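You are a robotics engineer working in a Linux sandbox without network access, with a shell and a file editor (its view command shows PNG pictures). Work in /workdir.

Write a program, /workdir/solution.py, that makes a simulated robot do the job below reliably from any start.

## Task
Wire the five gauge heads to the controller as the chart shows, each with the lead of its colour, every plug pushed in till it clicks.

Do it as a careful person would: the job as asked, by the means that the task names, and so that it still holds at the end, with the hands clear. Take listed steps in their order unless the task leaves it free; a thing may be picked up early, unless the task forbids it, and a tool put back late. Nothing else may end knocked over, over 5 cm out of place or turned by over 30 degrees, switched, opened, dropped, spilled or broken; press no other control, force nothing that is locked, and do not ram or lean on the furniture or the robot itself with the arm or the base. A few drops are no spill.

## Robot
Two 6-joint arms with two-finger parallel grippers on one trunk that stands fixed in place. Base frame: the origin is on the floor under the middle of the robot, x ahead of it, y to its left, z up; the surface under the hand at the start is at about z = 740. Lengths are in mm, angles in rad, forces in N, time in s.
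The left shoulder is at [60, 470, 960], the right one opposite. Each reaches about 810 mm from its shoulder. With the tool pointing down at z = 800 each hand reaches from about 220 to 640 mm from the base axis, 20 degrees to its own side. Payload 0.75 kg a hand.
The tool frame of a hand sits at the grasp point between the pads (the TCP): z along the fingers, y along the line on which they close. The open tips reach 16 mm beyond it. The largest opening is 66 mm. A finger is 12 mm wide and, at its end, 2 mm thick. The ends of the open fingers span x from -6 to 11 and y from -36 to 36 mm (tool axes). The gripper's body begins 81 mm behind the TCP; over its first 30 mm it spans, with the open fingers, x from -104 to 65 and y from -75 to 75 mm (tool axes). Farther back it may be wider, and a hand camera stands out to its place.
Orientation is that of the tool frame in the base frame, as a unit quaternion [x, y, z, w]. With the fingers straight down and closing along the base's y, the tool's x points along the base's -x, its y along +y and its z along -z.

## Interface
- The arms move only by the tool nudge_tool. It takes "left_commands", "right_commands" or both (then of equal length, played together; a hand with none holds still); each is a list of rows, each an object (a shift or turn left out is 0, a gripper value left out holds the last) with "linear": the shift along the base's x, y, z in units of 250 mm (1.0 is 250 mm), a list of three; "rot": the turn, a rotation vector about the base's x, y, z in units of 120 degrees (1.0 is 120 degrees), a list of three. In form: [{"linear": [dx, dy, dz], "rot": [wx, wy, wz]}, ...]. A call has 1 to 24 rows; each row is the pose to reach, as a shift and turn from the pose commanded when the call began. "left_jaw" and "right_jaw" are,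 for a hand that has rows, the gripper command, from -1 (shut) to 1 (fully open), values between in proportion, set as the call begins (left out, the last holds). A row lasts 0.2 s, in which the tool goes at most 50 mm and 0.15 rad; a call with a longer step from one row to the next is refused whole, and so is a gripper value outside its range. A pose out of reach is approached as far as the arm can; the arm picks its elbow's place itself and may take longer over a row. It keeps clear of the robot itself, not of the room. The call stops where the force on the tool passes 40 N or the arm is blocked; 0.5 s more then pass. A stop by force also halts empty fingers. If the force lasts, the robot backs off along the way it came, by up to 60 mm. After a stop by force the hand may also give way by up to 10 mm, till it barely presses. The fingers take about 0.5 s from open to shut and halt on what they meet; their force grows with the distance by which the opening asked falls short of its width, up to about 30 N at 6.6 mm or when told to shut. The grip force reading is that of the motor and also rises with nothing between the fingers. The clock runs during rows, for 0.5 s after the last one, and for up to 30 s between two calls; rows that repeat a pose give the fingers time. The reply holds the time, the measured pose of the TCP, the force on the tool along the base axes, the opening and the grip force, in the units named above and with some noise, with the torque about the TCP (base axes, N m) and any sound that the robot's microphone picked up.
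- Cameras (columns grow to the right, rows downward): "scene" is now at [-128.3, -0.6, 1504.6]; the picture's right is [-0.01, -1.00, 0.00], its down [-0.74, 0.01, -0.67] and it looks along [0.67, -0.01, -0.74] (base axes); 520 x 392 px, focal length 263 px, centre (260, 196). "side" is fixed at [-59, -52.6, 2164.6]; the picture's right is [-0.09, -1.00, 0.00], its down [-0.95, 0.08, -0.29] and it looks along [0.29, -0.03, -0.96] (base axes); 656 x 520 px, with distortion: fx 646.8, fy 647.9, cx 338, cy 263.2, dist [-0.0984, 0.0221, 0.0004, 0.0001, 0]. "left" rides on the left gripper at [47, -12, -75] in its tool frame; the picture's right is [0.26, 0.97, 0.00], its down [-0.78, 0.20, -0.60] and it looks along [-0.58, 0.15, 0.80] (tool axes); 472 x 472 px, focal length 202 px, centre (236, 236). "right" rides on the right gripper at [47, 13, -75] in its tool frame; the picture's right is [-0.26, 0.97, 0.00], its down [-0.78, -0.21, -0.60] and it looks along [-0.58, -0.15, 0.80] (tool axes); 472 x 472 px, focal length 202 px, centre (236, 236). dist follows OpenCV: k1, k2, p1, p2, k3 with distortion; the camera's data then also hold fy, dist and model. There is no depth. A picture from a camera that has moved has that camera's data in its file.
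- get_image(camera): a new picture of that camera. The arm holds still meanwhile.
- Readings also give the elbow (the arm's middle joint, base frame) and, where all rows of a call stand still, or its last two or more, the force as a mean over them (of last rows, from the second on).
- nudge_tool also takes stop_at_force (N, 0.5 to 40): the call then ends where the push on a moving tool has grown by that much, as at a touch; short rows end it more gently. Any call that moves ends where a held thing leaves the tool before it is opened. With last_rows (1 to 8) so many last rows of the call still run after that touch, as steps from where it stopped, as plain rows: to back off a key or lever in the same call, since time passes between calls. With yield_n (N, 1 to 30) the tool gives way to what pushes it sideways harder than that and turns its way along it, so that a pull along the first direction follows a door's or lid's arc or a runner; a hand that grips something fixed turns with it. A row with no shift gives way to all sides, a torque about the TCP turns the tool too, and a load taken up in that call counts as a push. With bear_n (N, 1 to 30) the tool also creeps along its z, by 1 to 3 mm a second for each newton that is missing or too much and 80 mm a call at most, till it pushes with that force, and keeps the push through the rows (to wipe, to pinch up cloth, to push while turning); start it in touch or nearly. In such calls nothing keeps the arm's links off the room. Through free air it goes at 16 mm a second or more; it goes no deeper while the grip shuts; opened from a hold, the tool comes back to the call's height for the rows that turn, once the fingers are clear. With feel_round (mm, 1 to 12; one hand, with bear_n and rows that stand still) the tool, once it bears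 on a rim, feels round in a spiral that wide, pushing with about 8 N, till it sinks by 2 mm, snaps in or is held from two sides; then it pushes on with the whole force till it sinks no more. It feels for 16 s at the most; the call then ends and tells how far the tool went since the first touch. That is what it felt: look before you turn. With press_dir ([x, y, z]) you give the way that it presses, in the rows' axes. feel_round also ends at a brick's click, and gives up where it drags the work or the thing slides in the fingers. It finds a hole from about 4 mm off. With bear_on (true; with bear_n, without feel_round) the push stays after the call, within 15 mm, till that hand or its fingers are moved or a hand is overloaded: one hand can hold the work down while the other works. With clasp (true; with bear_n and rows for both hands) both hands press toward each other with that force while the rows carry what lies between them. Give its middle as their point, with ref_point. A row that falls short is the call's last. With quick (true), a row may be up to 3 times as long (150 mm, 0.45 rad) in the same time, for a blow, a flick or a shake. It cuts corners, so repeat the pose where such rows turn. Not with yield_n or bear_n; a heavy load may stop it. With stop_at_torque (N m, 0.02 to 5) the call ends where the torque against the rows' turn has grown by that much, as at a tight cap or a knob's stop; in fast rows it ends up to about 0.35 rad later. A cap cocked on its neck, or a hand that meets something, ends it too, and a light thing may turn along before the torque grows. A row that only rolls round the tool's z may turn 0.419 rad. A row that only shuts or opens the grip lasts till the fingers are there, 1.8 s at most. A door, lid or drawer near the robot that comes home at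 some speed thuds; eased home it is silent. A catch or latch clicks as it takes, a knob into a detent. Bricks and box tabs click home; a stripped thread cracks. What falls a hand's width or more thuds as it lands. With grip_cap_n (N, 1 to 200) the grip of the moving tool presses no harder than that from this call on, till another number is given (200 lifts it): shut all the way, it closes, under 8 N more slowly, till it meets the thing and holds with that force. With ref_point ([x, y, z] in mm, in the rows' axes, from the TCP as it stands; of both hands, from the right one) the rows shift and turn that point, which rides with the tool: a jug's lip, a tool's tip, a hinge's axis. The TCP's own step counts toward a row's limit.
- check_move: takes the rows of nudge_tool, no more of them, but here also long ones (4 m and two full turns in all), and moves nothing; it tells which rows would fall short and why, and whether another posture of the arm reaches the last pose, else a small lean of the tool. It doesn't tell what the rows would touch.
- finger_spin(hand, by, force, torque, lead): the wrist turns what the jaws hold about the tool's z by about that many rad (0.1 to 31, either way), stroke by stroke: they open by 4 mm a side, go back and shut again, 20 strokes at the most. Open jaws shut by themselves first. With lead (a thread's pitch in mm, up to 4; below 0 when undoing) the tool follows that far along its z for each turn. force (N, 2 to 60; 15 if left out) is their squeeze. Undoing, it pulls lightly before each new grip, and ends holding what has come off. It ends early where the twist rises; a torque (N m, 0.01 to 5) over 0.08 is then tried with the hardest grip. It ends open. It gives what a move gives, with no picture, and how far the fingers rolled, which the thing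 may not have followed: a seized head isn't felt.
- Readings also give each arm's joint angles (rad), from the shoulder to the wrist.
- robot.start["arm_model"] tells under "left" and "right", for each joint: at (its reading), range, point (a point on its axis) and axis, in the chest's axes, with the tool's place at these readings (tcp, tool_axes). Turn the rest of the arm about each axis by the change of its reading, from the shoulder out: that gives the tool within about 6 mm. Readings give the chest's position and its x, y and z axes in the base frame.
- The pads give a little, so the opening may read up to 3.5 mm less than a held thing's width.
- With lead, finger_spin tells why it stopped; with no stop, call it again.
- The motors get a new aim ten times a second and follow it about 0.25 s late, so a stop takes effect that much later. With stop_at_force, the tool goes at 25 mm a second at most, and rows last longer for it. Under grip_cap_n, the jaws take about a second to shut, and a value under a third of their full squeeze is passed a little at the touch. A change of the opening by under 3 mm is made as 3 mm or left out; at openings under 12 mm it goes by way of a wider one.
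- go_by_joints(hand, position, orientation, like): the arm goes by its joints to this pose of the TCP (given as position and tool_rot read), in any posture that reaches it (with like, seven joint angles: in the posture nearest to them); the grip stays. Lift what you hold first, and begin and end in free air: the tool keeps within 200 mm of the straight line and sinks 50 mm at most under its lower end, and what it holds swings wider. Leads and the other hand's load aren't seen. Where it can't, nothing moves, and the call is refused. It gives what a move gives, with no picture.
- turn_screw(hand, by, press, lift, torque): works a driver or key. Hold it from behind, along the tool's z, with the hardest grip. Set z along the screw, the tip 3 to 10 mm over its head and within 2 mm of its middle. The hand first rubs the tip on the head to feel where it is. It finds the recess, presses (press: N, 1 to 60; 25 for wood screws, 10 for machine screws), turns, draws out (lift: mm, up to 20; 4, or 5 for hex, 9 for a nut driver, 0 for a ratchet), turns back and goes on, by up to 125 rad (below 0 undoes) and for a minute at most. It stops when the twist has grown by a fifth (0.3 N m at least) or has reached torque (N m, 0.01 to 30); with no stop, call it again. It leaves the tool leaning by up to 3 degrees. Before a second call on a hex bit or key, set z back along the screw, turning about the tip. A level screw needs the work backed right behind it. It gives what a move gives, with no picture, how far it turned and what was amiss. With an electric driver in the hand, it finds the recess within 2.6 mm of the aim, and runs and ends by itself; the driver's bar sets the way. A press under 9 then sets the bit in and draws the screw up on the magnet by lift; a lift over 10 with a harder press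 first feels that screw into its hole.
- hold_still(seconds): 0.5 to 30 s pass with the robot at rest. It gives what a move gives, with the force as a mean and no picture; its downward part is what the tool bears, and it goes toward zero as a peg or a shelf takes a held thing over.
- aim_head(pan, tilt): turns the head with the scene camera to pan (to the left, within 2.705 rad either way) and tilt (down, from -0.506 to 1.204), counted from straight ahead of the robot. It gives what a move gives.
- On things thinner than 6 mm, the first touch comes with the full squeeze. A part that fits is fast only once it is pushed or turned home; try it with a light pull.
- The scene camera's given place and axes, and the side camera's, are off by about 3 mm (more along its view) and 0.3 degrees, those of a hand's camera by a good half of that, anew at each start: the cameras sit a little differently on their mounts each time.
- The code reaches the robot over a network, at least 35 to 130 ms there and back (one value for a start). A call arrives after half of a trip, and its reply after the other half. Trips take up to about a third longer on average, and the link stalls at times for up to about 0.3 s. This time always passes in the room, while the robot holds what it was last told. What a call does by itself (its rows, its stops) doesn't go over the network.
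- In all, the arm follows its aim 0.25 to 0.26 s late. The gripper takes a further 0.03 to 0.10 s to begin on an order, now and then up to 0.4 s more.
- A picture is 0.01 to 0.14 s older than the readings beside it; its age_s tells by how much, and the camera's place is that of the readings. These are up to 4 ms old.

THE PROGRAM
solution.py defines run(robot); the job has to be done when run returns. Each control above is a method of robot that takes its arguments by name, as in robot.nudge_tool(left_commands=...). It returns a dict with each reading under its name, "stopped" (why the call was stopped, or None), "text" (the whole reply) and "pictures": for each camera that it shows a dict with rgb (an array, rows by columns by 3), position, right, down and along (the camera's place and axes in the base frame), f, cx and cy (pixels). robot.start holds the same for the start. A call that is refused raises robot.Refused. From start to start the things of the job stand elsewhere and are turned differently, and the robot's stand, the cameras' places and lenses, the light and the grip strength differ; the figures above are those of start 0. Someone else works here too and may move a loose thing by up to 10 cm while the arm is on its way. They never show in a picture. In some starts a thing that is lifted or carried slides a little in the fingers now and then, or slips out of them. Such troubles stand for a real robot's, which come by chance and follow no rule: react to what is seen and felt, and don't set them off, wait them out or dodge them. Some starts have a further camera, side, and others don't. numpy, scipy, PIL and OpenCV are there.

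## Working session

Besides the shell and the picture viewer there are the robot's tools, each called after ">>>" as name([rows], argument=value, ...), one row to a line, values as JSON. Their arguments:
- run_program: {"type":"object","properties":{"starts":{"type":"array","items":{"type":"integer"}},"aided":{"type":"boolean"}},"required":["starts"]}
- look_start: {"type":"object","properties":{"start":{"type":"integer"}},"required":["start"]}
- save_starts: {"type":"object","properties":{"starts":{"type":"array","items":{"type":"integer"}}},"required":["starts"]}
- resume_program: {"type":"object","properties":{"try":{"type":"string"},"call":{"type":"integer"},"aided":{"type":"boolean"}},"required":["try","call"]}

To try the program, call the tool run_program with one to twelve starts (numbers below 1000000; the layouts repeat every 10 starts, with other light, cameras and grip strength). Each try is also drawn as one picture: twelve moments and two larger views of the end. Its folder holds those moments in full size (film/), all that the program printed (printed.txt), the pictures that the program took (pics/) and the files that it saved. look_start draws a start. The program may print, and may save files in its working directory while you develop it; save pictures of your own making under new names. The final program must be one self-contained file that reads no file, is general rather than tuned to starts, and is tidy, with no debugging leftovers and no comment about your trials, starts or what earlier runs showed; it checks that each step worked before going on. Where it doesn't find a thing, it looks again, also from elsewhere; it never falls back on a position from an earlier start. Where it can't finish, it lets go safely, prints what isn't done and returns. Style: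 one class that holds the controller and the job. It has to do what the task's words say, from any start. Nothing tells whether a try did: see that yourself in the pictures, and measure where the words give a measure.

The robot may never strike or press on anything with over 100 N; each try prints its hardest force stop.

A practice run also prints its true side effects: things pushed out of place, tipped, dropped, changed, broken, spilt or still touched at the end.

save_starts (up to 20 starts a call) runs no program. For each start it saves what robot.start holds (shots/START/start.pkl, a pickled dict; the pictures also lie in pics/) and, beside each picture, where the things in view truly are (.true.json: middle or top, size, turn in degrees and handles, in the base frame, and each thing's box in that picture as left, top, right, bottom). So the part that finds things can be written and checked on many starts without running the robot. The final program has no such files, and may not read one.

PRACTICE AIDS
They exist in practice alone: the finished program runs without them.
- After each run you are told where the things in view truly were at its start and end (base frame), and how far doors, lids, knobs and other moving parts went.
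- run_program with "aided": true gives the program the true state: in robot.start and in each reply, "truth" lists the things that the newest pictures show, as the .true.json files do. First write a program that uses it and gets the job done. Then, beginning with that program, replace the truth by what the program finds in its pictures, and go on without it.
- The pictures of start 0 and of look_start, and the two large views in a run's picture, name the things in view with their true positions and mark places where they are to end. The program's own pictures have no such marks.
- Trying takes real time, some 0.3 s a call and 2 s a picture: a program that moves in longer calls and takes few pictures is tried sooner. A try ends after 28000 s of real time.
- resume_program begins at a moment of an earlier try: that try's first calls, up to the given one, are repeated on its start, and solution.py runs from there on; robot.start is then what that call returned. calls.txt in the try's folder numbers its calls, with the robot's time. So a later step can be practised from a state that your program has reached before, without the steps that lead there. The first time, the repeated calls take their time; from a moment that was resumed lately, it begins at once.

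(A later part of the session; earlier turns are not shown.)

```bash
cd /workdir && diff -r tmp/src_031 src
```

```text
diff -r tmp/src_031/00_head.py src/00_head.py
62a63
> EMPTY = 0.6  # the opening under which shut fingers hold nothing
diff -r tmp/src_031/25_table.py src/25_table.py
83a84
>                     plug.lead = self.follow_lead(plug)
89a91,95
>     def outdate(self):
>         """Note that the loose plugs may have shifted since they were seen."""
>         for plug in self.loose:
>             plug.fresh, plug.tether = False, []
> 
124c130
<         """Poses along the lead behind a loose plug, in that plug's frame, by their distance along it."""
---
>         """Poses along the lead behind a loose plug, by their distance along it."""
126c132
<             return self.covered([plug.colour], plug.pose @ spot, grid(np.arange(-6, 13, 2), [-1, 0, 1], [0]))
---
>             return self.covered([plug.colour], spot, grid(np.arange(-6, 13, 2), [-1, 0, 1], [0]))
128,129c134,135
<         spots = {-22: frame([-22, 0, 0])}
<         for along in range(-42, -200, -20):
---
>         spots = {-22: plug.pose @ frame([-22, 0, 0])}
>         for along in range(-42, -250, -20):
136c142
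<         spot, asides = plug.pose @ spot, np.arange(-15, 16)
---
>         spot, asides = plug.pose @ spot, np.arange(-30, 31)
139,140c145,147
<         plug.pose, plug.examined = moved(plug.pose, asides[shares.argmax()] * spot[:3, 1]), True
<         return shares.max() > 0.4
---
>         if shares.max() > 0.3:
>             plug.pose, plug.examined = moved(plug.pose, asides[shares.argmax()] * spot[:3, 1]), True
>         return shares.max() > 0.3
diff -r tmp/src_031/30_plan.py src/30_plan.py
104c104
<         spots, grasps = self.follow_lead(plug), []
---
>         spots, grasps = {along: inverse(plug.pose) @ spot for along, spot in plug.lead.items()}, []
172,173c172,173
<     def traps(self, colour):
<         """Whether a lead, once wired, would lie over another's loose plug and hold it back from its socket."""
---
>     def traps(self, colour, plug):
>         """Whether a lead, once wired, would run over another's loose plug by a socket, or hold it back from its own."""
175,177c175,178
<         return any(self.way_round(ends, plug.pose) < LOOP
<                    and all(self.way_round(ends, self.socket(name)) > TAUT for name in self.chart[plug.colour])
<                    for plug in self.loose if plug.score > SURE)
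---
>         offsets = np.array([apply(inverse(self.socket(name)), plug.pose[:3, 3]) for name in ends])
>         return (((offsets[:, 0] > -150) & (np.abs(offsets[:, 1]) < 30)).any()
>                 or self.way_round(ends, plug.pose) < LOOP
>                 and all(self.way_round(ends, self.socket(name)) > TAUT for name in self.chart[plug.colour]))
193,194c194,196
<     def choose_place(self, plug, hand, joints, held):
<         """The cost and pose of the best place for a plug that a hand holds at these joint angles, or (inf, None)."""
---
>     def choose_place(self, plug, grasp, joints, held):
>         """The cost and pose of the best place for a plug that is held at these joint angles, or (inf, None)."""
>         hand = grasp.hand
199c201
<         taker, now, options = self.socket_hand(plug.socket), heading(plug.pose), []
---
>         taker, now, options = self.socket_hand(plug.socket) if grasp.on_body else hand, heading(plug.pose), []
203c205,207
<             for yaw in {np.clip(outward, -90, 90), np.clip(outward, -75, 75), np.clip(now, -90, 90)}:
---
>             yaws = {np.clip(outward, -90, 90), np.clip(outward, -75, 75), np.clip(now, -90, 90)}
>             # A plug that is towed by its lead ends with its nose pointing back the way it came.
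>             for yaw in yaws if grasp.on_body else [bearing(lying(x, y, 0), plug.pose)]:
236c240
<                     cost += self.choose_place(plug, hand, grasp.joints, grasp.held)[0]
---
>                     cost += self.choose_place(plug, grasp, grasp.joints, grasp.held)[0]
diff -r tmp/src_031/40_job.py src/40_job.py
103c103
<             return self.holds_body(hand) if grasp.on_body else 1.2 < arm.width < 11.5
---
>             return self.holds_body(hand) if grasp.on_body else EMPTY < arm.width < 11.5
147c147
<             place = self.choose_place(plug, hand, self.arms[hand].joints, rolled)[1]
---
>             place = self.choose_place(plug, grasp, self.arms[hand].joints, rolled)[1]
153c153
<             if not self.set_down(hand, place @ inverse(held)):
---
>             if self.clearance(place @ inverse(held), 30) < 3 or not self.set_down(hand, place @ inverse(held)):
360,361c360
<             for other in self.loose:
<                 other.fresh, other.tether = False, []
---
>             self.outdate()
371c370
<         if held is not None and arm.width > 1.2:
---
>         if held is not None and arm.width > EMPTY:
393a393,397
>     def precedence(self, colour):
>         """Leads that would trap no other's plug go first, and of those the most urgent."""
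>         others = [plug for plug in self.loose if plug.colour != colour and plug.score > SURE]
>         return not any(self.traps(colour, plug) for plug in others), self.urgency(colour)
> 
405c409
<                 colour = max(waiting, key=lambda colour: (not self.traps(colour), self.urgency(colour)))
---
>                 colour = max(waiting, key=self.precedence)
411a416
>             self.outdate()
```

>>> resume_program(try="032_start13178", call=734, aided=true)

```text
start 13178: the program ran to its end; ended at 980 s after 101 calls; force stops 5, the hardest at 40 N; side effects: none; picture: runs/034_start13178/film.png
truly, at the start (base frame, mm): red gauge lead middle [415.0, -61.0, 748.0]; red gauge plug middle [470.0, 206.0, 747.0], turned -1.0 degrees; red gauge plug middle [336.0, -326.0, 749.0], turned 166.0 degrees; blue gauge lead middle [264.0, -78.0, 744.0]; blue gauge plug middle [306.0, 194.0, 747.0], turned -6.0 degrees; blue gauge plug middle [254.0, -351.0, 747.0], turned -175.0 degrees; yellow gauge lead middle [424.0, 50.0, 743.0]; yellow gauge plug middle [420.0, 325.0, 747.0], turned 0.0 degrees; yellow gauge plug middle [426.0, -224.0, 747.0], turned 174.0 degrees; green gauge lead middle [356.0, 55.0, 743.0]; green gauge plug middle [354.0, 332.0, 747.0], turned 0.0 degrees; green gauge plug middle [356.0, -222.0, 747.0], turned 179.0 degrees; white gauge lead middle [270.0, -54.0, 743.0]; white gauge plug middle [267.0, 218.0, 747.0], turned -5.0 degrees; white gauge plug middle [291.0, -325.0, 747.0], turned 175.0 degrees
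truly, at the end (base frame, mm): red gauge lead middle [411.0, 99.0, 772.0]; red gauge plug middle [502.0, 250.0, 795.0], turned -89.0 degrees; red gauge plug middle [515.0, 86.0, 757.0], turned -32.0 degrees; blue gauge lead middle [373.0, 40.0, 766.0]; blue gauge plug middle [502.0, 180.0, 795.0], turned -90.0 degrees; blue gauge plug middle [502.0, -102.0, 795.0], turned -90.0 degrees; yellow gauge lead middle [370.0, 104.0, 763.0]; yellow gauge plug middle [503.0, 110.0, 795.0], turned -90.0 degrees; yellow gauge plug middle [503.0, 24.0, 795.0], turned -90.0 degrees; green gauge lead middle [360.0, -177.0, 764.0]; green gauge plug middle [502.0, -144.0, 795.0], turned -90.0 degrees; green gauge plug middle [502.0, -230.0, 795.0], turned -90.0 degrees; white gauge lead middle [366.0, -183.0, 769.0]; white gauge plug middle [502.0, -60.0, 796.0], turned -90.0 degrees; white gauge plug middle [502.0, -300.0, 795.0], turned -90.0 degrees; box file middle [756.0, 570.0, 920.0], turned -90.0 degrees
9 9
```

```bash
cd /workdir && cat src/00_head.py src/30_plan.py
```

```text
"""Wire five gauge heads to their controller with two arms and their cameras.

Poses are 4 x 4 matrices in the base frame; lengths are in mm, angles in rad unless
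a name says degrees. The rig's frame has its origin in the middle of socket CH3,
x into the sockets and y to the left. A plug's frame has its origin in the middle of
its body, x towards its nose and z across its thin side.
"""
import base64
from types import SimpleNamespace

import cv2
import numpy as np
from scipy.ndimage import gaussian_filter1d
from scipy.spatial.transform import Rotation

HANDS = ('left', 'right')
SIDE = {'left': 1, 'right': -1}
JOINTS = [0, 1, 3, 4, 5, 6]

# The bench, the rig and the leads as built.
GAUGES = {'A': 310, 'B': 240, 'C': 170, 'D': -170, 'E': -240}
CHANNELS = {'CH1': 84, 'CH2': 42, 'CH3': 0, 'CH4': -42, 'CH5': -84}
SOCKETS = {**GAUGES, **CHANNELS}
TABLE = 740.
SOCKET_HEIGHT = 55.
# A plug: half the sizes of its body, the radius of the body's edges, and how far ahead its nose ends.
BODY = np.array([15., 8., 7.])
ROUNDING = 2.1
TIP = BODY[0] + 11.
# How far a plug may stand out of its socket: to count as flush, and with its latch still holding.
FLUSH, PLAY = 1., 3.
COLOURS = ('red', 'blue', 'yellow', 'green', 'white')
# How far a lead reaches: from plug to plug, and from a socket that holds one plug to the other.
LENGTH, SPAN = 555., 490.
# The way from one plug of a wired lead round a point to the other: where its loop lies, and where it is taut.
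LOOP, TAUT = 400., 455.
# How far to either side of the rig's middle, and of the robot's, a plug may be laid down.
ASIDE = 620.
# What a hand must not touch: boxes in the rig's frame (from, to), and the robot's own front edge (x, z).
RIG_BOXES = [((0, -114, -55), (90, 114, 40)), ((24, -275, -55), (80, 345, -28)), ((65, -335, -55), (200, 405, 45)),
             *(((0, y - 23, -25), (70, y + 23, 31)) for y in GAUGES.values())]
CHART_BOX = ((160, -500, -55), (400, 600, 280))
LEDGE = (177., 834.)
# The chart's form: the height of its middle row, its lean in degrees, and its rows' places up the sheet.
CHART_HEIGHT, CHART_LEAN, CHART_ROWS = 878., 33., (68, 34, 0, -34, -68)

# The lettering of the rig's front, three pixels to the millimetre, as a PNG.
FRONT_SCALE, FRONT_LEFT, FRONT_TOP = 3., 345., 44.
FRONT_INK = @INK@
# Parts of the front that are matched one by one: y, z, half width, half height.
PATCHES = np.array(
    [p for y in GAUGES.values() for p in
     [(y, 0, 10, 7), (y, 17, 11, 9), (y + 9, -16.5, 9, 5.5), (y - 9, -16.5, 9, 5.5)]]
    + [p for y in CHANNELS.values() for p in [(y, 0, 10, 8), (y + 6, 24, 12, 8), (y - 12, 24, 7, 8)]]
    + [(y, -39.5, 11, 6) for y in range(90, -91, -20)])

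# Sections of a finger along the tool's z: z, x from and to, y from and to beyond its pad.
FINGER = [(16.5, -4, 5.5, 0, 2), (0, -9, 9.5, 0, 9), (-38, -23, 21, 2, 22), (-50, -30, 30, 3, 25),
          (-57, -29, 29, 3, 26), (-60, -23, 22, 4, 26), (-75, -23, 22, 4, 26)]
# The rest of the hand as boxes in the tool's frame: the rail, two cameras and the wrist.
HAND_BOXES = [((-25, -76, -96), (20, 76, -73)), ((40, -30, -90), (65, 30, -68)), ((-110, -28, -140), (-50, 28, -97)),
              ((-35, -35, -200), (35, 35, -96))]
EMPTY = 0.6  # the opening under which shut fingers hold nothing
# The joints' stiffness in N mm to the rad, and where to aim beside a socket's middle (y, z), try after try.
STIFFNESS = 1000. * np.array([220, 220, 340, 600, 600, 600])
OFFSETS = [(0, .5), (0, .5), (0, 1.8), (1.3, .5), (-1.3, .5), (0, -1)]
# The left hand's places for looking over the table (x, y, z, yaw, tilt); the first is also where it waits.
LOOKOUTS = [(375, 410, 975, -15, -14), (378, 115, 985, -15, -14), (460, 115, 935, -15, 4), (460, 400, 935, -15, 4),
            (400, 600, 975, -15, -14)]
SPARE_LOOKOUTS = [(x, y, 865, yaw, tilt) for x, yaw, tilt in ((290, 20, -5), (370, -40, 0), (420, 10, 15))
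                  for y in (650, 500, 350, 200, 50)]
# The map of the table: mm to a cell, and the cells' places.
CELL = 2.
MAP_X, MAP_Y = np.arange(170, 560, CELL), np.arange(-800, 800, CELL)
SURE = 1.  # the score from which a shape on the table is taken for a plug without a second look


def frame(position=(0, 0, 0), rotation=np.eye(3)):
    pose = np.eye(4)
    pose[:3, :3], pose[:3, 3] = rotation, position
    return pose


def turn(axes, *degrees):
    return Rotation.from_euler(axes, degrees if len(axes) > 1 else degrees[0], degrees=True).as_matrix()


def apply(pose, points):
    return np.asarray(points, float) @ pose[:3, :3].T + pose[:3, 3]


def inverse(pose):
    return frame(-pose[:3, 3] @ pose[:3, :3], pose[:3, :3].T)


def moved(pose, step):
    """The pose shifted by step[:3] and turned about its own origin by step[3:]."""
    step = np.asarray(step, float)
    rotation = cv2.Rodrigues(step[3:])[0] if len(step) > 3 else np.eye(3)
    return frame(pose[:3, 3] + step[:3], rotation @ pose[:3, :3])


def gap(start, end):
    """The step that moves one pose onto another."""
    rotation = Rotation.from_matrix(end[:3, :3] @ start[:3, :3].T)
    return np.r_[end[:3, 3] - start[:3, 3], rotation.as_rotvec()]


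def heading(pose):
    return np.degrees(np.arctan2(pose[1, 0], pose[0, 0]))


def distance(pose, other):
    """How far apart two poses are, seen from above."""
    return np.hypot(*(pose[:2, 3] - other[:2, 3]))


def bearing(origin, pose):
    """The direction in degrees in which a pose lies from another, seen from above."""
    return np.degrees(np.arctan2(*(pose[1::-1, 3] - origin[1::-1, 3])))


def lying(x, y, yaw):
    """The pose of a plug that lies flat on the table."""
    cos, sin = np.cos(np.radians(yaw)), np.sin(np.radians(yaw))
    return frame([x, y, TABLE + BODY[2]], [[cos, -sin, 0], [sin, cos, 0], [0, 0, 1]])


def trailed(plug, end, length):
    """Where a loose plug comes to lie when the other end of its lead, which reaches so far, is taken to a pose."""
    share = length / max(distance(plug, end), 1)
    return plug if share > 1 else lying(*(end + share * (plug - end))[:2, 3], bearing(end, plug))


def slack(apart):
    """The cost of pushing a stiff lead together till a loose plug is so far from a socket: it shoves and rolls."""
    return max(0, SPAN - apart) / 80 + max(0, SPAN - 70 - apart) / 18


def grid(*axes):
    return np.stack(np.meshgrid(*axes, indexing='ij'), -1).reshape(-1, len(axes))


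def tool_frame(position, yaw=0., tilt=0., lean=0.):
    """Fingers down, their ends swung by tilt towards yaw and by lean to its left."""
    return frame(position, turn('ZXY', yaw, lean, -tilt) @ np.diag([-1., 1., -1.]))


def project(view, points, pose=None):
    pose = view.pose if pose is None else pose
    local = (np.asarray(points, float) - pose[:3, 3]) @ pose[:3, :3]
    return local[..., :2] / np.maximum(local[..., 2:], 1e-3) * view.f + view.centre


def pixel_rates(view, points, pose, pivot):
    """How the points' pixels change as they are moved about the pivot: n x 2 x 6."""
    local = (points - pose[:3, 3]) @ pose[:3, :3]
    depth = local[:, 2, None, None]
    rates = view.f / depth * (pose[:3, :2].T - local[:, :2, None] / depth * pose[:3, 2])
    return np.concatenate([rates, np.cross((points - pivot)[:, None], rates)], 2)


def sample(image, pixels):
    return cv2.remap(image, pixels.astype(np.float32), None, cv2.INTER_LINEAR)


def peak(before, at, after):
    return np.clip(0.5 * (before - after) / (before - 2 * at + after - 1e-9), -1, 1)



    # ------------------------------------------------------------- the planning

    @staticmethod
    def hand_model():
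        """Points on the shut hand in the tool's frame, and which way each goes as it opens."""
        rings = np.array(FINGER)
        points = []
        for z in np.r_[16.5, np.arange(10, -76, -6)]:
            x_from, x_to, inner, outer = (np.interp(-z, -rings[:, 0], rings[:, k]) for k in range(1, 5))
            points += [(x, side * y, z, side) for x in (x_from, (x_from + x_to) / 2, x_to) for y in (inner, outer)
                       for side in (1, -1)]
        for low, high in HAND_BOXES:
            box = grid(*[np.linspace(a, b, int((b - a) / 13) + 2) for a, b in zip(low, high)])
            points += [(*p, 0) for p in box[((box == low) | (box == high)).sum(1) > 1]]
        points = np.array(points)
        return points[:, :3], points[:, 3]

    def hand_points(self, pose, opening):
        return apply(pose, self.hull + np.outer(self.hull_side, [0, opening / 2, 0]))

    def obstacles(self, boxes):
        """These boxes together with those of the seated plugs."""
        plugs = [((-42, SOCKETS[name] - 8, -7), (0, SOCKETS[name] + 8, 7)) for name in self.seated]
        return np.array(boxes + plugs, float)

    def clearance(self, pose, opening):
        """How far the hand is from the rig, the chart, the seated plugs and the robot's own front."""
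        points = self.hand_points(pose, opening)
        ledge = np.hypot(*np.maximum(points[:, ::2] - LEDGE, 0).T).min()
        local, boxes = apply(inverse(self.rig), points)[:, None], self.obstacles(RIG_BOXES + [CHART_BOX])
        outside = np.maximum(np.maximum(boxes[:, 0] - local, local - boxes[:, 1]), 0)
        return min(ledge, np.sqrt((outside ** 2).sum(2).min()))

    def wrist_offset(self, hand, pose):
        """Where the wrist is from the shoulder."""
        arm = self.arms[hand]
        return pose[:3, 3] - np.linalg.norm(arm.tool[:3, 3] - arm.points[4]) * pose[:3, 2] - arm.points[1]

    def posture(self, hand, pose, bend=0.2):
        """Joint readings for a true pose, elbow up and wrist bent down by bend at least, or None."""
        arm = self.arms[hand]
        wrist = self.wrist_offset(hand, pose)
        if np.linalg.norm(wrist) > 596:
            return None
        swing = np.arctan2(wrist[1], wrist[0])
        roll = (np.arctan2(-pose[0, 1], pose[1, 1]) - swing + np.pi) % (2 * np.pi) - np.pi
        guess = np.array([swing * np.sign(arm.axes[0, 2]), 0.5, 1.6, 0, 1., roll * np.sign(arm.axes[5, 2])])
        joints, miss = self.solve_joints(hand, pose, guess, self.true_forward)
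        room = np.minimum(joints - arm.limits[:, 0], arm.limits[:, 1] - joints).min()
        return joints if miss < 1 and room > 0.07 and joints[4] > bend and abs(joints[3]) < 2.2 else None

    def spin(self, hand, joints):
        """About how far these joint angles turn the hand round the vertical, in degrees and unwrapped."""
        return np.degrees(joints[[0, 5]] @ np.sign(self.arms[hand].axes[[0, 5], 2]))

    def strain(self, hand, pose):
        """A cost that grows as the arm nears the end of its reach."""
        return max(0, np.linalg.norm(self.wrist_offset(hand, pose)) - 555) / 12

    def socket(self, name, rig=None):
        return (self.rig if rig is None else rig) @ frame([0, SOCKETS[name], 0])

    def socket_hand(self, name):
        return 'left' if self.socket(name)[1, 3] > 0 else 'right'

    def can_insert(self, hand, held, name):
        """Whether this hand, holding a plug so, can take it into this socket."""
        socket = self.socket(name)
        if SIDE[hand] * socket[1, 3] < -12 or not 12 < np.degrees(np.arctan2(held[2, 0], -held[2, 2])) < 50:
            return False
        seat = socket @ frame([-BODY[0], 0, 0]) @ inverse(held)
        return (abs(held[1, 1]) > 0.99 and self.clearance(seat, 16) > 3.5
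                and all(self.posture(hand, moved(seat, [x, 0, z]), 0.3) is not None for x, z in ((0, 0), (-65, 25))))

    def best_tilt(self, name):
        """The tilt of the hand that leaves the arm the most freedom at this socket."""
        aside = abs(self.socket(name)[1, 3])
        return 35 if aside < 190 else 28 if aside < 290 else 21

    def grasp_of(self, tilt, lean=0, along=4, high=0, flip=0, narrow=False, spot=None):
        """A way to take a plug off the table: the tool's pose and its way up, in the plug's level frame.

        The fingers close on its body so far along it, or else on its lead at a spot.
        """
        on_body = spot is None
        spot = frame([along, 0, 0]) if on_body else spot
        pose, away = tool_frame([0, 0, 0], 180 * flip, tilt, lean), turn('ZX', 180 * flip, lean)[:, 2]
        opening = 19 if not on_body else 23 if narrow else 25 if lean else 28
        pose[:3, 3] = -16.5 * pose[:3, 2]
        lowest = self.hand_points(pose, opening)[:, 2].min()
        pose[:3, 3] += away / away[2] * ((1 if not on_body else 1.8 if lean else 2.8) + high - BODY[2] - lowest)
        return SimpleNamespace(pose=spot @ pose, away=spot[:3, :3] @ away, opening=opening, on_body=on_body, spot=spot,
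                               kind=(along, high), tilt=tilt, lean=lean * (1 - 2 * flip), flip=flip)

    def grasp_room(self, plug, grasp):
        return min(self.clearance(plug @ moved(grasp.pose, up * grasp.away), opening)
                   for up, opening in ((0, grasp.opening), (18, grasp.opening), (42, 44), (90, 44)))

    def clear_grasps(self, plug):
        """The grasps of a loose plug that keep the hand clear: cost, whether fit for a socket, and which."""
        others = [colour for colour in COLOURS if colour != plug.colour]
        beside = grid(np.arange(-7, 7, 2), [-15, -12, -9, 9, 12, 15], [0])
        spots, grasps = {along: inverse(plug.pose) @ spot for along, spot in plug.lead.items()}, []
        for along in (4, -3, -9, 10, *spots):
            spot = spots.get(along)
            crowding = self.covered(others, plug.pose @ self.grasp_of(0, along=along, spot=spot).spot, beside)
            leans = np.arange(-28, 29, 7) if spot is None else [-7, 0, 7]
            for tilt, lean, flip in grid([35, 28, 21, 10, 0], leans, [0, 1]):
                grasp = self.grasp_of(tilt, lean, along, 0, flip, spot=spot)
                room = self.grasp_room(plug.pose, grasp)
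                skew = abs((grasp.lean - plug.roll + 90) % 180 - 90)
                if grasp.on_body:
                    fit = (0.2 * skew if skew < 25 else 9 if skew > 62 else 16) + 0.2 * abs(along - 4)
                else:
                    fit = 12 + 0.3 * abs(lean) - 0.02 * along
                for high in (0, 3)[:1 + grasp.on_body] if room > 3 else ():
                    cost = (fit + 0.08 * abs(lean) + 0.6 * high + 2 * flip + (25 - 4 * high) * crowding
                            + 0.8 * max(0, 12 - room) + 1.5 * max(0, 6 - room)
                            + 6 * self.failed[plug.colour].count((along, high)))
                    direct = 18 < tilt + plug.pitch < 43 and skew < 25 and abs(along) < 5 and not flip
                    grasps.append((cost, direct, (tilt, lean, along, high, flip, crowding > 0.08 and skew < 15, spot)))
        return grasps

    def choose_grasp(self, plug, grasps, hand, direct):
        """The best of these grasps for a hand: to take the plug directly to its socket, or only to move it."""
        tilt, rate = (self.best_tilt(plug.socket), 0.12) if direct else (10, 0.05)
        ranked = sorted((cost + rate * abs(kind[0] + plug.pitch - tilt), kind) for cost, fit, kind in grasps
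                        if fit or not direct)
        best = None
        for cost, kind in ranked:
            if best is not None and cost >= best.cost:
                break
            grasp = self.grasp_of(*kind)
            cost += self.strain(hand, plug.pose @ grasp.pose)
            if best is not None and cost >= best.cost:
                continue
            held = inverse(self.grasp_of(kind[0], 0, *kind[2:5]).pose)
            low, high = (self.posture(hand, self.above(plug, grasp, up)) for up in (0, 90))
            if low is None or high is None or abs(self.spin(hand, high - low)) > 90:
                continue
            pitched = held @ frame(rotation=turn('y', plug.pitch))
            if not direct or abs(self.spin(hand, high)) < 175 and self.can_insert(hand, pitched, plug.socket):
                best = SimpleNamespace(cost=cost, direct=direct, hand=hand, held=held, joints=high, **vars(grasp))
        return best

    def awkward(self, pose, name):
        """A rough cost of taking a plug that lies so to this socket: its hand's reach, and the room round it."""
        reach = np.linalg.norm(self.wrist_offset(self.socket_hand(name), pose @ self.usual_grasp))
        x, y = pose[:2, 3] - self.rig[:2, 3]
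        by_rig = max(0, x + 85) * (GAUGES['E'] - 70 < y < GAUGES['A'] + 70)
        by_ledge = max(0, LEDGE[0] + 78 - pose[0, 3])
        return min(12, max(0, reach - 540) / 8 + 12 * (reach > 594) + 0.2 * by_rig + 0.15 * by_ledge)

    def sequel(self, name, mate, mate_name):
        """A rough cost of what is left to do with a lead's other plug once one has gone into this socket."""
        socket = self.socket(name)
        return slack(distance(socket, mate)) + self.awkward(trailed(mate, socket, SPAN), mate_name)

    def ends_of(self, colour):
        """The sockets that hold a plug of this lead."""
        return [name for name in self.seated if self.seated[name] == colour]

    def way_round(self, names, pose):
        """The length of lead from the plugs in these sockets to a pose."""
        return sum(distance(self.socket(name) @ frame([-42, 0, 0]), pose) for name in names)

    def within_tether(self, plug, pose):
        """Whether a plug can be taken to a pose without tugging at a lead that is caught in the fingers."""
        return self.way_round(plug.tether, pose) <= max(TAUT, self.way_round(plug.tether, plug.pose))

    def traps(self, colour, plug):
        """Whether a lead, once wired, would run over another's loose plug by a socket, or hold it back from its own."""
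        ends = self.chart[colour]
        offsets = np.array([apply(inverse(self.socket(name)), plug.pose[:3, 3]) for name in ends])
        return (((offsets[:, 0] > -150) & (np.abs(offsets[:, 1]) < 30)).any()
                or self.way_round(ends, plug.pose) < LOOP
                and all(self.way_round(ends, self.socket(name)) > TAUT for name in self.chart[plug.colour]))

    def outlook(self, plug, place, anchor):
        """A rough cost of wiring a lead after one of its plugs has been laid at a place; anchor is its seated end."""
        if plug.mate is not None:
            mate, mate_name = trailed(plug.mate.pose, place, LENGTH), plug.mate.socket
            return slack(distance(mate, place) + SPAN - LENGTH) + min(
                self.awkward(place, plug.socket) + self.sequel(plug.socket, mate, mate_name),
                self.awkward(mate, mate_name) + self.sequel(mate_name, place, plug.socket))
        cost = self.awkward(place, plug.socket)
        if anchor is not None:
            # Taken round to the wrong side of its seated end, a lead would be wired with a loop in it.
            crossed = bearing(anchor, place) * bearing(anchor, self.socket(plug.socket)) < 0
            cost += slack(distance(anchor, place)) + 8 * crossed
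        return cost

    def choose_place(self, plug, grasp, joints, held):
        """The cost and pose of the best place for a plug that is held at these joint angles, or (inf, None)."""
        hand = grasp.hand
        anchor = next((self.socket(name) for name in self.ends_of(plug.colour)), None)
        far_end = anchor if plug.mate is None else plug.mate.pose
        others = [other for other in COLOURS if other != plug.colour]
        footprint = grid(np.arange(-25, 30, 6), np.arange(-20, 21, 4), [0])
        taker, now, options = self.socket_hand(plug.socket) if grasp.on_body else hand, heading(plug.pose), []
        aside = np.arange(-ASIDE + max(self.rig[1, 3], 0), ASIDE + min(self.rig[1, 3], 0), 20)
        for x, y in grid(np.arange(260, self.rig[0, 3] - 80, 20), aside):
            outward = now if far_end is None else bearing(far_end, lying(x, y, 0))
            yaws = {np.clip(outward, -90, 90), np.clip(outward, -75, 75), np.clip(now, -90, 90)}
            # A plug that is towed by its lead ends with its nose pointing back the way it came.
            for yaw in yaws if grasp.on_body else [bearing(lying(x, y, 0), plug.pose)]:
                place = lying(x, y, yaw)
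                tool = place @ inverse(held)
                cost = (distance(place, plug.pose) / 250 + abs(yaw - now) / 40 + min(abs(yaw - outward) / 30, 4)
                        + 2 * sum(distance(place, before) < 70 for before in self.laid[plug.colour])
                        + self.strain(hand, tool))
                taut = anchor is not None and distance(anchor, tool) + distance(tool, place) > SPAN - 12
                if cost < 15 and not taut and self.within_tether(plug, place):
                    cost += self.outlook(plug, place, anchor) + 25 * self.covered(others, place, footprint)
                    options.append((cost, place))
        for cost, place in sorted(options, key=lambda option: option[0])[:300]:
            poses = [(hand, place @ inverse(held)), (taker, place @ self.usual_grasp)]
            if all(self.clearance(pose, 30) > 22 for _, pose in poses):
                postures = [self.posture(who, moved(pose, [0, 0, up])) for who, pose in poses for up in (0, 90)]
                if all(each is not None for each in postures) and abs(self.spin(hand, postures[1] - joints)) < 170:
                    return cost, place
        return np.inf, None

    def next_step(self, colour, sockets):
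        """Which loose plug of a lead to take next and by what grasp, or None if there is no way on."""
        plugs = sorted(self.find_plugs(colour, len(sockets)), key=lambda plug: plug.pose[1, 3] + 2 * heading(plug.pose))
        names = sorted(sockets, key=SOCKETS.get)
        if len(plugs) == 1 and heading(plugs[0].pose) > 0:
            names.reverse()
        for plug, mate, name in zip(plugs, plugs[::-1], names):
            plug.socket, plug.mate = name, None if mate is plug else mate
        options = [(plug, self.clear_grasps(plug)) for plug in plugs]
        least, best = np.inf, None
        for hand, direct in ((None, True), *((hand, False) for hand in HANDS)):
            for plug, grasps in options:
                grasp = self.choose_grasp(plug, grasps, hand or self.socket_hand(plug.socket), direct)
                cost = np.inf if grasp is None else 0.6 * grasp.cost + (0 if direct else 4 + 2 * len(self.laid[colour]))
                if cost < least and not direct:
                    cost += self.choose_place(plug, grasp, grasp.joints, grasp.held)[0]
                elif cost < least and plug.mate is not None:
                    cost += self.sequel(plug.socket, plug.mate.pose, plug.mate.socket)
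                if cost < least:
                    least, best = cost, (plug, grasp)
        return best
```

```bash
cd /workdir && cat src/40_job.py
```

```text
    # ---------------------------------------------------------------- the moves

    def lookout(self, hand, place):
        x, y, z, yaw, tilt = place
        return tool_frame([x, SIDE[hand] * y, z], SIDE[hand] * yaw, tilt)

    def rise(self, hand, height=845):
        """Bring a hand slowly up to about a height, drawing it in if it can't go straight up."""
        for inward in (0, 0, 25, 60):
            tool = self.tool(hand)
            outward = self.wrist_offset(hand, tool)[:2]
            step = [*-inward * outward / np.linalg.norm(outward), height - tool[2, 3]]
            if step[2] < 30 or self.go(hand, moved(tool, step), pace=25):
                break

    def withdraw(self, hand):
        """Take an open hand up so high that a lead which hangs round a finger slides off."""
        self.rise(hand, 935)
        self.rise(hand)

    def travel(self, hand, pose, opening=None, pace=40., alone=True):
        """Swing a hand to a raised pose, over whatever stands between, with the other hand out of its way."""
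        other = HANDS[1 - HANDS.index(hand)]
        if alone and SIDE[other] * self.tool(other)[1, 3] < 385:
            self.park(other)
        arm, joints = self.arms[hand], self.posture(hand, pose, 0.1)
        if joints is None:
            return False
        ends = (self.tool(hand), pose)
        room = min(18, *(self.clearance(end, arm.width) for end in ends)) - 3
        floor = min(840, *(end[2, 3] for end in ends)) - 8
        for hop in (0, 25, 50, 90):
            if all(self.clearance(between, arm.width) >= room and between[2, 3] >= floor
                   for between in self.swing(hand, arm.joints, joints, hop, 20, self.true_forward)):
                break
        return self.drive(hand, joints, opening, pace, hop=hop)

    def park(self, hand):
        self.rise(hand)
        return any(self.travel(hand, self.lookout(hand, LOOKOUTS[0]), 66, alone=False) for _ in range(2))

    def holds_body(self, hand):
        """Whether the fingers are shut on a plug's body, one way or another."""
        return 11.5 < self.arms[hand].width < 18.5

    def holds_on_edge(self, hand):
        """Whether the fingers are shut across the thin side of a plug's body."""
        return 11.5 < self.arms[hand].width < 13.9

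    def fit_held(self, view, colour, held):
        """Where the plug sits in the hand, by that hand's picture if it shows there."""
        free = 1 - cv2.dilate(view.fingers[-SIDE[view.camera]], np.ones((5, 5)))
        shade, expected = self.shade(view.rgb, colour), view.tool @ held
        merit, best = 0.45, expected
        for along, pitch in ((0, 0), (-5, 0), (5, 0), (0, 12), (0, -12), (-10, 0), (10, 0), (-15, 0)):
            fit = self.fit_plug(view, shade, expected, [8, 1.5, 4, .04, .15, .03], free,
                                expected @ frame([along, 0, 0], turn('y', pitch)))
            if fit is not None and fit.quality + 0.15 * fit.nose > merit:
                merit, best = fit.quality + 0.15 * fit.nose, fit.pose
            if merit > 0.95:
                break
        return inverse(view.tool) @ best

    def note_tether(self, view, plug, held):
        """If another lead runs through the fingers over the held plug, note the sockets that it is plugged into."""
        top = project(view, apply(view.tool @ held, grid(np.arange(-14, 13), np.arange(-6, 7), [BODY[2]])))[None]
        weights = sample(view.free, top) + 1e-6
        shares = {colour: np.average(sample(self.likeness(view.rgb, colour), top), weights=weights)
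                  for colour in COLOURS}
        if shares.pop(plug.colour) < 0.8 and len(self.laid[plug.colour]) < 4:
            ends = self.ends_of(max(shares, key=shares.get))
            if ends and self.way_round(ends, plug.pose) < SPAN:
                plug.tether = ends
                self.laid[plug.colour].append(plug.pose)

    @staticmethod
    def above(plug, grasp, up):
        return plug.pose @ moved(grasp.pose, up * grasp.away)

    def approach(self, plug, grasp):
        """Bring a hand just over a plug and look closely, or else from higher up; tell whether the plug is there."""
        hand, high = grasp.hand, self.above(plug, grasp, 90)
        if not (self.travel(hand, high, 44) and self.go(hand, self.above(plug, grasp, 42), pace=25)):
            return False
        if not grasp.on_body:
            return self.centre_on_lead(self.look(hand), plug, grasp.spot)
        return (self.examine(self.look(hand), plug)
                or self.go(hand, high, pace=25) and self.examine(self.look(hand), plug, range(0, 61, 12), 0.7))

    def lies_otherwise(self, plug, expected, grasp):
        """Whether a close look has shown a plug so unlike what was expected that its grasp must be chosen anew."""
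        change = gap(expected.pose, plug.pose)
        return abs(change[5]) > 0.6 or not expected.examined and (
            change[2] > 8 or abs(plug.roll - expected.roll) > 14 or abs(plug.pitch) > 8
            or self.grasp_room(plug.pose, grasp) < 3)

    def pick(self, plug, grasp):
        """Take a plug off the table. Gives its pose in the tool's frame, or None with the hand empty."""
        hand, arm = grasp.hand, self.arms[grasp.hand]

        def holding():
            return self.holds_body(hand) if grasp.on_body else EMPTY < arm.width < 11.5

        if (self.grasp_room(plug.pose, grasp) > 2.5
                and self.go(hand, self.above(plug, grasp, 17), grasp.opening, 12, within=2.5)
                and self.go(hand, self.above(plug, grasp, 0), pace=6, within=1.2)):
            held = inverse(self.tool(hand)) @ plug.pose
            held[1, 3] = 0
            self.grip(hand, 0)
            if holding():
                if self.go(hand, self.above(plug, grasp, 80), pace=20) and holding():
                    if not grasp.on_body:
                        return grasp.held
                    # The pads turn the body square to them.
                    held[:3, :3] = grasp.held[:3, :3] @ turn('y', plug.pitch)
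                    if not self.holds_on_edge(hand):
                        view = self.look(hand)
                        held = self.fit_held(view, plug.colour, held)
                        self.note_tether(view, plug, held)
                    return held
                self.go(hand, self.above(plug, grasp, 3), pace=20)
            self.grip(hand, grasp.opening)
        self.go(hand, self.above(plug, grasp, 90), pace=25)
        return None

    def set_down(self, hand, pose, drop=0):
        """Bring a hand to this pose, or as near the table as it can come, or drop mm higher; tell whether it came."""
        pose = moved(pose, [0, 0, drop + max(1, TABLE + 2.5 - self.hand_points(pose, 28)[:, 2].min())])
        if not (self.travel(hand, moved(pose, [0, 0, 65]), pace=25)
                and self.go(hand, moved(pose, [0, 0, 12]), pace=20)):
            return False
        self.go(hand, pose, pace=6, within=2)
        return True

    def lay_down(self, plug, grasp, held):
        """Put the held plug on the table, at the best place or else about where it lay, and let go.

        One that is held on edge is rolled over far enough to fall flat, back the way it came if the arm can.
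        """
        hand = grasp.hand
        self.rise(hand)
        way = np.copysign(1, plug.roll - grasp.lean)
        rolls = way * np.array([55, -55, 45, -45]) if self.holds_on_edge(hand) else ()
        for roll in (*rolls, 0):
            rolled = held @ frame(rotation=turn('x', roll))
            place = self.choose_place(plug, grasp, self.arms[hand].joints, rolled)[1]
            if place is not None and self.set_down(hand, place @ inverse(rolled), 10 if roll else 0):
                break
        else:
            x, y = plug.pose[:2, 3]
            place = lying(np.clip(x, LEDGE[0] + 85, self.rig[0, 3] - 95), y, heading(plug.pose))
            if self.clearance(place @ inverse(held), 30) < 3 or not self.set_down(hand, place @ inverse(held)):
                self.set_down(hand, self.above(plug, grasp, 0))
        self.grip(hand, 30)
        self.laid[plug.colour].append(place)
        plug.pose = place

    # -------------------------------------------------------------- the sockets

    def tip_error(self, hand, held, socket):
        """Where the plug's nose is, in the socket's frame."""
        return apply(inverse(socket) @ self.tool(hand) @ held, [TIP, 0, 0])

    def joints_at(self, hand, held, socket, depth, offset=(0, 0)):
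        """The readings at which the held plug's nose is so deep in a socket, and so far off its axis."""
        pose = socket @ frame([depth - TIP, *offset]) @ inverse(held)
        return self.solve_joints(hand, pose, self.arms[hand].joints, self.true_forward)[0]

    def run_in(self, hand, held, socket, offset):
        """Lead the nose steadily up to a socket, every joint on one side of its friction. Gives their lag, or None."""
        arm = self.arms[hand]
        way = (self.joints_at(hand, held, socket, 0) > self.joints_at(hand, held, socket, -20)).astype(int)
        if not self.drive(hand, self.joints_at(hand, held, socket, -21, offset), pace=4):
            return None
        lag = np.where((arm.way > 0) == way, arm.aim - arm.joints, arm.lag[way, np.arange(6)])
        for depth in (-17, -13.5, -10.5, -8, -6, -4.8, -4, -3.4):
            if not self.aim_at(hand, self.joints_at(hand, held, socket, depth, offset) + lag):
                return None
            lag += 0.65 * (arm.aim - arm.joints - lag)
            if depth > -7 and np.abs(self.tip_error(hand, held, socket)[1:] - offset).max() < 0.6:
                break
        return lag

    def press(self, hand, held, socket, offset, lag, limit=45):
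        """Push the plug in with a force that grows as long as it is plainly entering; tell whether it clicked."""
        # A force along the socket's axis bends each joint by its share; commanding that keeps the hand on line.
        tool, rates, _ = self.true_forward(hand, self.arms[hand].joints)
        lever = apply(tool @ held, [TIP, 0, 0]) - tool[:3, 3]
        bend = (rates[:3].T + np.cross(rates[3:].T, lever)) @ socket[:3, 0] / STIFFNESS
        clicks, force, growth, depth = self.clicks, 0, 5, self.tip_error(hand, held, socket)[0]
        for step in range(30):
            clicked = self.clicks > clicks
            ahead = min(depth, 9.5) + (4 if depth < -3 else 2.5)
            target = self.joints_at(hand, held, socket, ahead, offset * (depth < 1))
            unstopped = self.aim_at(hand, target + lag + (0.6 if clicked else 1) * force * bend)
            before, depth = depth, self.tip_error(hand, held, socket)[0]
            if clicked or not self.holds_body(hand) or not unstopped and (growth > 12 or depth < 3.5):
                break
            if not unstopped:
                force, growth = 10, growth + 5
            elif depth - before < 0.8 and step:
                force += growth
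            if self.clicks == clicks and force > (10 if depth < 0.5 else 20 if depth < 3.5 else limit):
                break
        self.recover(hand)
        return self.clicks > clicks

    def leave_socket(self, hand):
        self.grip(hand, 27)
        self.go(hand, moved(self.tool(hand), [-14, 0, 42]), pace=12)

    def insert(self, hand, colour, held, name):
        """Take the held plug into a socket. Gives how it is held now, or None once it has left the hand."""
        socket = self.socket(name)

        def before(depth, up):
            return socket @ frame([depth - TIP, 0, up]) @ inverse(held)

        if not self.travel(hand, before(-55, 30), pace=25):
            return held
        for offset in np.array(OFFSETS):
            for depth, up in ((-38, 24), (-31, 4)):
                if not (self.go(hand, before(depth, up), pace=12, within=3) and self.holds_body(hand)):
                    return held
                view = self.look(hand)
                rig = self.sight_rig(view)
                if rig is not None or up > 10:
                    socket = self.socket(name, rig)
                held = self.fit_held(view, colour, held)
                if not self.can_insert(hand, held, name):
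                    return held
            lag = self.run_in(hand, held, socket, offset)
            if lag is not None and self.press(hand, held, socket, offset, lag):
                self.seated[name] = colour
                self.home.add(name)
            elif self.holds_body(hand):
                back = -(self.tip_error(hand, held, socket)[0] + 22) * socket[:3, 0]
                self.go(hand, moved(self.tool(hand), back), pace=5)
                if self.tip_error(hand, held, socket)[0] < -4:
                    continue
            self.leave_socket(hand)
            return None
        return held

    def align(self, view, name):
        """Shift a picture so that the lettering over a socket lies where it should."""
        pose = inverse(self.rig) @ view.pose
        shifts = [pixel - project(view, point, pose) for point, pixel, _ in zip(*self.front_points(view, pose, 3))
                  if abs(point[1] - SOCKETS[name]) < 50 and point[2] > 0]
        if shifts:
            view.centre = view.centre + np.median(shifts, 0)

    def inspect(self, colour, name):
        """How far the plug of this colour stands out of a socket, seen from above, or None if there is none in it."""
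        hand = self.socket_hand(name)
        seat = self.socket(name) @ frame([-BODY[0], 0, 0])
        for aside, back in ((12, -25), (35, -35), (-15, -15)):
            self.rise(hand)
            over = tool_frame(seat[:3, 3] + [back, SIDE[hand] * aside, 75], -15 * SIDE[hand], 12)
            if not self.travel(hand, over, 66):
                continue
            view = self.look(hand)
            self.align(view, name)
            like, fits = self.likeness(view.rgb, colour), []
            for out in (0, 5, 10):
                start = seat @ frame([-out, 0, 0])
                fit = self.fit_plug(view, like, start, [5, 1, .25, .02, .02, .04], view.free, reaches=(4, 3, 2))
                rear = project(view, apply(start, grid([-12, -18, -24], [-2, 0, 2], [2])))
                if fit is not None and sample(like, rear[None]).mean() > 0.5:
                    fits.append(fit)
            fit = max(fits, key=lambda fit: fit.quality, default=None)
            if fits and fit.quality > 0.4:
                return -apply(inverse(self.socket(name)) @ fit.pose, [BODY[0], 0, 0])[0]
        return None

    def press_again(self, name, out):
        """Take hold of a plug that stands out of its socket and push it on; tell whether it clicked."""
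        hand, socket, clicked = self.socket_hand(name), self.socket(name), False
        plug = socket @ frame([-BODY[0] - out, 0, 0])
        pose = plug @ self.grasp_of(self.best_tilt(name), along=1).pose
        if self.travel(hand, moved(pose, [-14, 0, 42]), 27) and self.go(hand, pose, pace=8, within=1):
            held = inverse(self.tool(hand)) @ plug
            self.grip(hand, 0)
            if self.holds_body(hand):
                lag = self.arms[hand].aim - self.arms[hand].joints
                clicked = self.press(hand, held, socket, np.zeros(2), lag, 25 if name in self.home else 45)
        self.leave_socket(hand)
        return clicked

    def check_socket(self, colour, name):
        """Look whether a socket has its plug, push that on unless it has clicked and sits flush, and note how it is."""
        self.seated.pop(name, None)
        for presses in range(3):
            out = self.inspect(colour, name)
            if out is None or out > PLAY:
                self.home.discard(name)
            elif presses and out < FLUSH:
                self.home.add(name)
            if out is None or out < FLUSH and name in self.home or presses == 2:
                break
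            if self.press_again(name, out):
                self.home.add(name)
        if out is not None:
            self.seated[name] = colour

    # ------------------------------------------------------------------ the job

    def learn_rig(self):
        """Find the rig with the head's camera, then learn both arms' errors from close pictures of it."""
        for hand in HANDS:
            self.recover(hand)
            self.go(hand, tool_frame([330, 430 * SIDE[hand], 950], 0, 10))
        for pan, tilt in ((0, .84), (.2, .7), (-.2, .7), (0, 1)):
            self.call('aim_head', pan=pan, tilt=tilt)
            scene = self.look('scene')
            found = self.find_rig(scene)
            if found is not None and self.learn_arms(found):
                return scene
        return None

    def learn_arms(self, place):
        """Sight the rig from several sides with each hand; tell whether both have seen it well enough."""
        self.sightings, self.errors = [], np.zeros(len(self.errors))
        self.errors[:4] = self.errors_prior[:4] = *place[:2], TABLE + SOCKET_HEIGHT, place[2]
        self.calibrate()
        for hand in HANDS:
            far = SIDE[hand] * (self.rig[1, 3] + 20) + 220
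            places = [(-110, far / 2 + 15, 880, 0, 20), (-90, far, 860, 0, 22), (-60, far - 40, 830, -30, 35),
                      (-60, 60, 830, 30, 35), (-50, 20, 825, 0, 40), (-80, max(far - 80, 90), 850, 60, 15)]
            for x, y, z, yaw, tilt in places:
                pose = self.lookout(hand, (self.rig[0, 3] + x, y, z, yaw, tilt))
                if (self.sightings or z > 840) and self.travel(hand, pose):
                    self.sight_rig(self.look(hand))
            self.park(hand)
        return all(sum(seen.hand == hand and seen.misfit < 6 for seen in self.sightings) > 2 for hand in HANDS)

    def wire(self, colour, lay_out=False):
        """Plug both ends of a lead in, as far as that can be done now; or only lay it out ready for that."""
        self.missed = []
        for _ in range(4 if lay_out else 14):
            empty = [name for name in self.chart[colour] if name not in self.seated]
            step = self.next_step(colour, empty) if empty else None
            if step is None or lay_out and step[1].direct:
                return
            plug, grasp = step
            expected = SimpleNamespace(**vars(plug))
            there = self.approach(plug, grasp)
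            if not there:
                self.missed.append(expected)
            elif self.lies_otherwise(plug, expected, grasp):
                self.go(grasp.hand, self.above(expected, grasp, 90), pace=25)
                continue
            held = self.pick(plug, grasp) if there else None
            if held is None:
                self.failed[colour].append(grasp.kind)
                self.withdraw(grasp.hand)
            else:
                self.deliver(plug, grasp, held)
            self.outdate()

    def deliver(self, plug, grasp, held):
        """Put the held plug into its socket, or else lay it where it can be taken better."""
        hand, arm, origin = grasp.hand, self.arms[grasp.hand], self.above(plug, grasp, 90)
        if ((grasp.direct or plug.mate is None) and 14 < arm.width < 16 and self.can_insert(hand, held, plug.socket)
                and self.within_tether(plug, self.socket(plug.socket))):
            held = self.insert(hand, plug.colour, held, plug.socket)
        elif grasp.direct and not plug.tether:
            self.failed[plug.colour].append(grasp.kind)
        if held is not None and arm.width > EMPTY:
            self.lay_down(plug, grasp, held)
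        if plug.tether:
            # The caught lead slackens as the hand goes back the way it came.
            self.rise(hand)
            self.travel(hand, origin, 44, pace=15)
        self.withdraw(hand)
        if held is None:
            self.forget([plug])
            self.failed[plug.colour].clear()
            self.laid[plug.colour].clear()
            if plug.socket not in self.seated:
                self.check_socket(plug.colour, plug.socket)
        if plug.mate is not None and held is None:
            plug.mate.pose = trailed(plug.mate.pose, self.socket(plug.socket), SPAN)
        elif plug.mate is not None:
            plug.mate.pose = trailed(plug.mate.pose, plug.pose, LENGTH)

    def urgency(self, colour):
        """How near the rig a lead has a loose plug, which the loops of wired leads would cover."""
        return max((plug.pose[0, 3] - max(0, abs(plug.pose[1, 3] - self.rig[1, 3] - 35) - 310) for plug in self.loose
                    if plug.colour == colour and plug.score > SURE), default=0)

    def precedence(self, colour):
        """Leads that would trap no other's plug go first, and of those the most urgent."""
        others = [plug for plug in self.loose if plug.colour != colour and plug.score > SURE]
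        return not any(self.traps(colour, plug) for plug in others), self.urgency(colour)

    def wire_all(self):
        """Lay the leads out and wire them, then check every socket and make good what is amiss."""
        for hand in HANDS:
            for place in LOOKOUTS[1:] + LOOKOUTS[:1]:
                self.look_over(hand, place)
        for colour in sorted(COLOURS, key=self.urgency):
            self.wire(colour, lay_out=True)
        colours = {name: colour for colour, names in self.chart.items() for name in names}
        for _ in range(3):
            waiting = list(COLOURS)
            while waiting:
                colour = max(waiting, key=self.precedence)
                waiting.remove(colour)
                self.wire(colour)
            for name in sorted(SOCKETS, key=SOCKETS.get):
                self.check_socket(colours[name], name)
            if len(self.home) == len(SOCKETS):
                break
            self.outdate()

    def let_go(self, hand):
        """Set down whatever a hand still holds, and take the hand clear."""
        if self.arms[hand].width < 18.5:
            tool = self.tool(hand)
            low = moved(tool, [0, 0, TABLE + 4 - self.hand_points(tool, 28)[:, 2].min()])
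            if self.clearance(low, 28) > 20:
                self.go(hand, low, pace=15)
            self.grip(hand, 28)
            self.withdraw(hand)
        self.park(hand)

    def get_ready(self):
        """Find the rig and read the chart; tell whether both worked."""
        scene = self.learn_rig()
        if scene is None:
            print('The gauge heads and their controller were not found.')
            return False
        place = self.find_chart(scene)
        self.chart = self.read_chart(self.rig[:2, 3] + [220, 0] if place is None else place)
        if self.chart is None:
            print('The chart could not be read.')
        return self.chart is not None

    def run(self):
        """Do the job, taking it up again after a fault, and say how it stands."""
        for _ in range(3):
            try:
                if self.chart or self.get_ready():
                    self.wire_all()
                    break
            except Exception as error:
                print(f'The work was interrupted: {error!r}')
            finally:
                for hand in HANDS if self.rig is not None else ():
                    self.let_go(hand)
        missing = [name for name in SOCKETS if name not in self.home]
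        print(f'Not done: no plug is home in {", ".join(missing)}.' if missing else 'All ten plugs are home.')


def run(robot):
    Wiring(robot).run()
```

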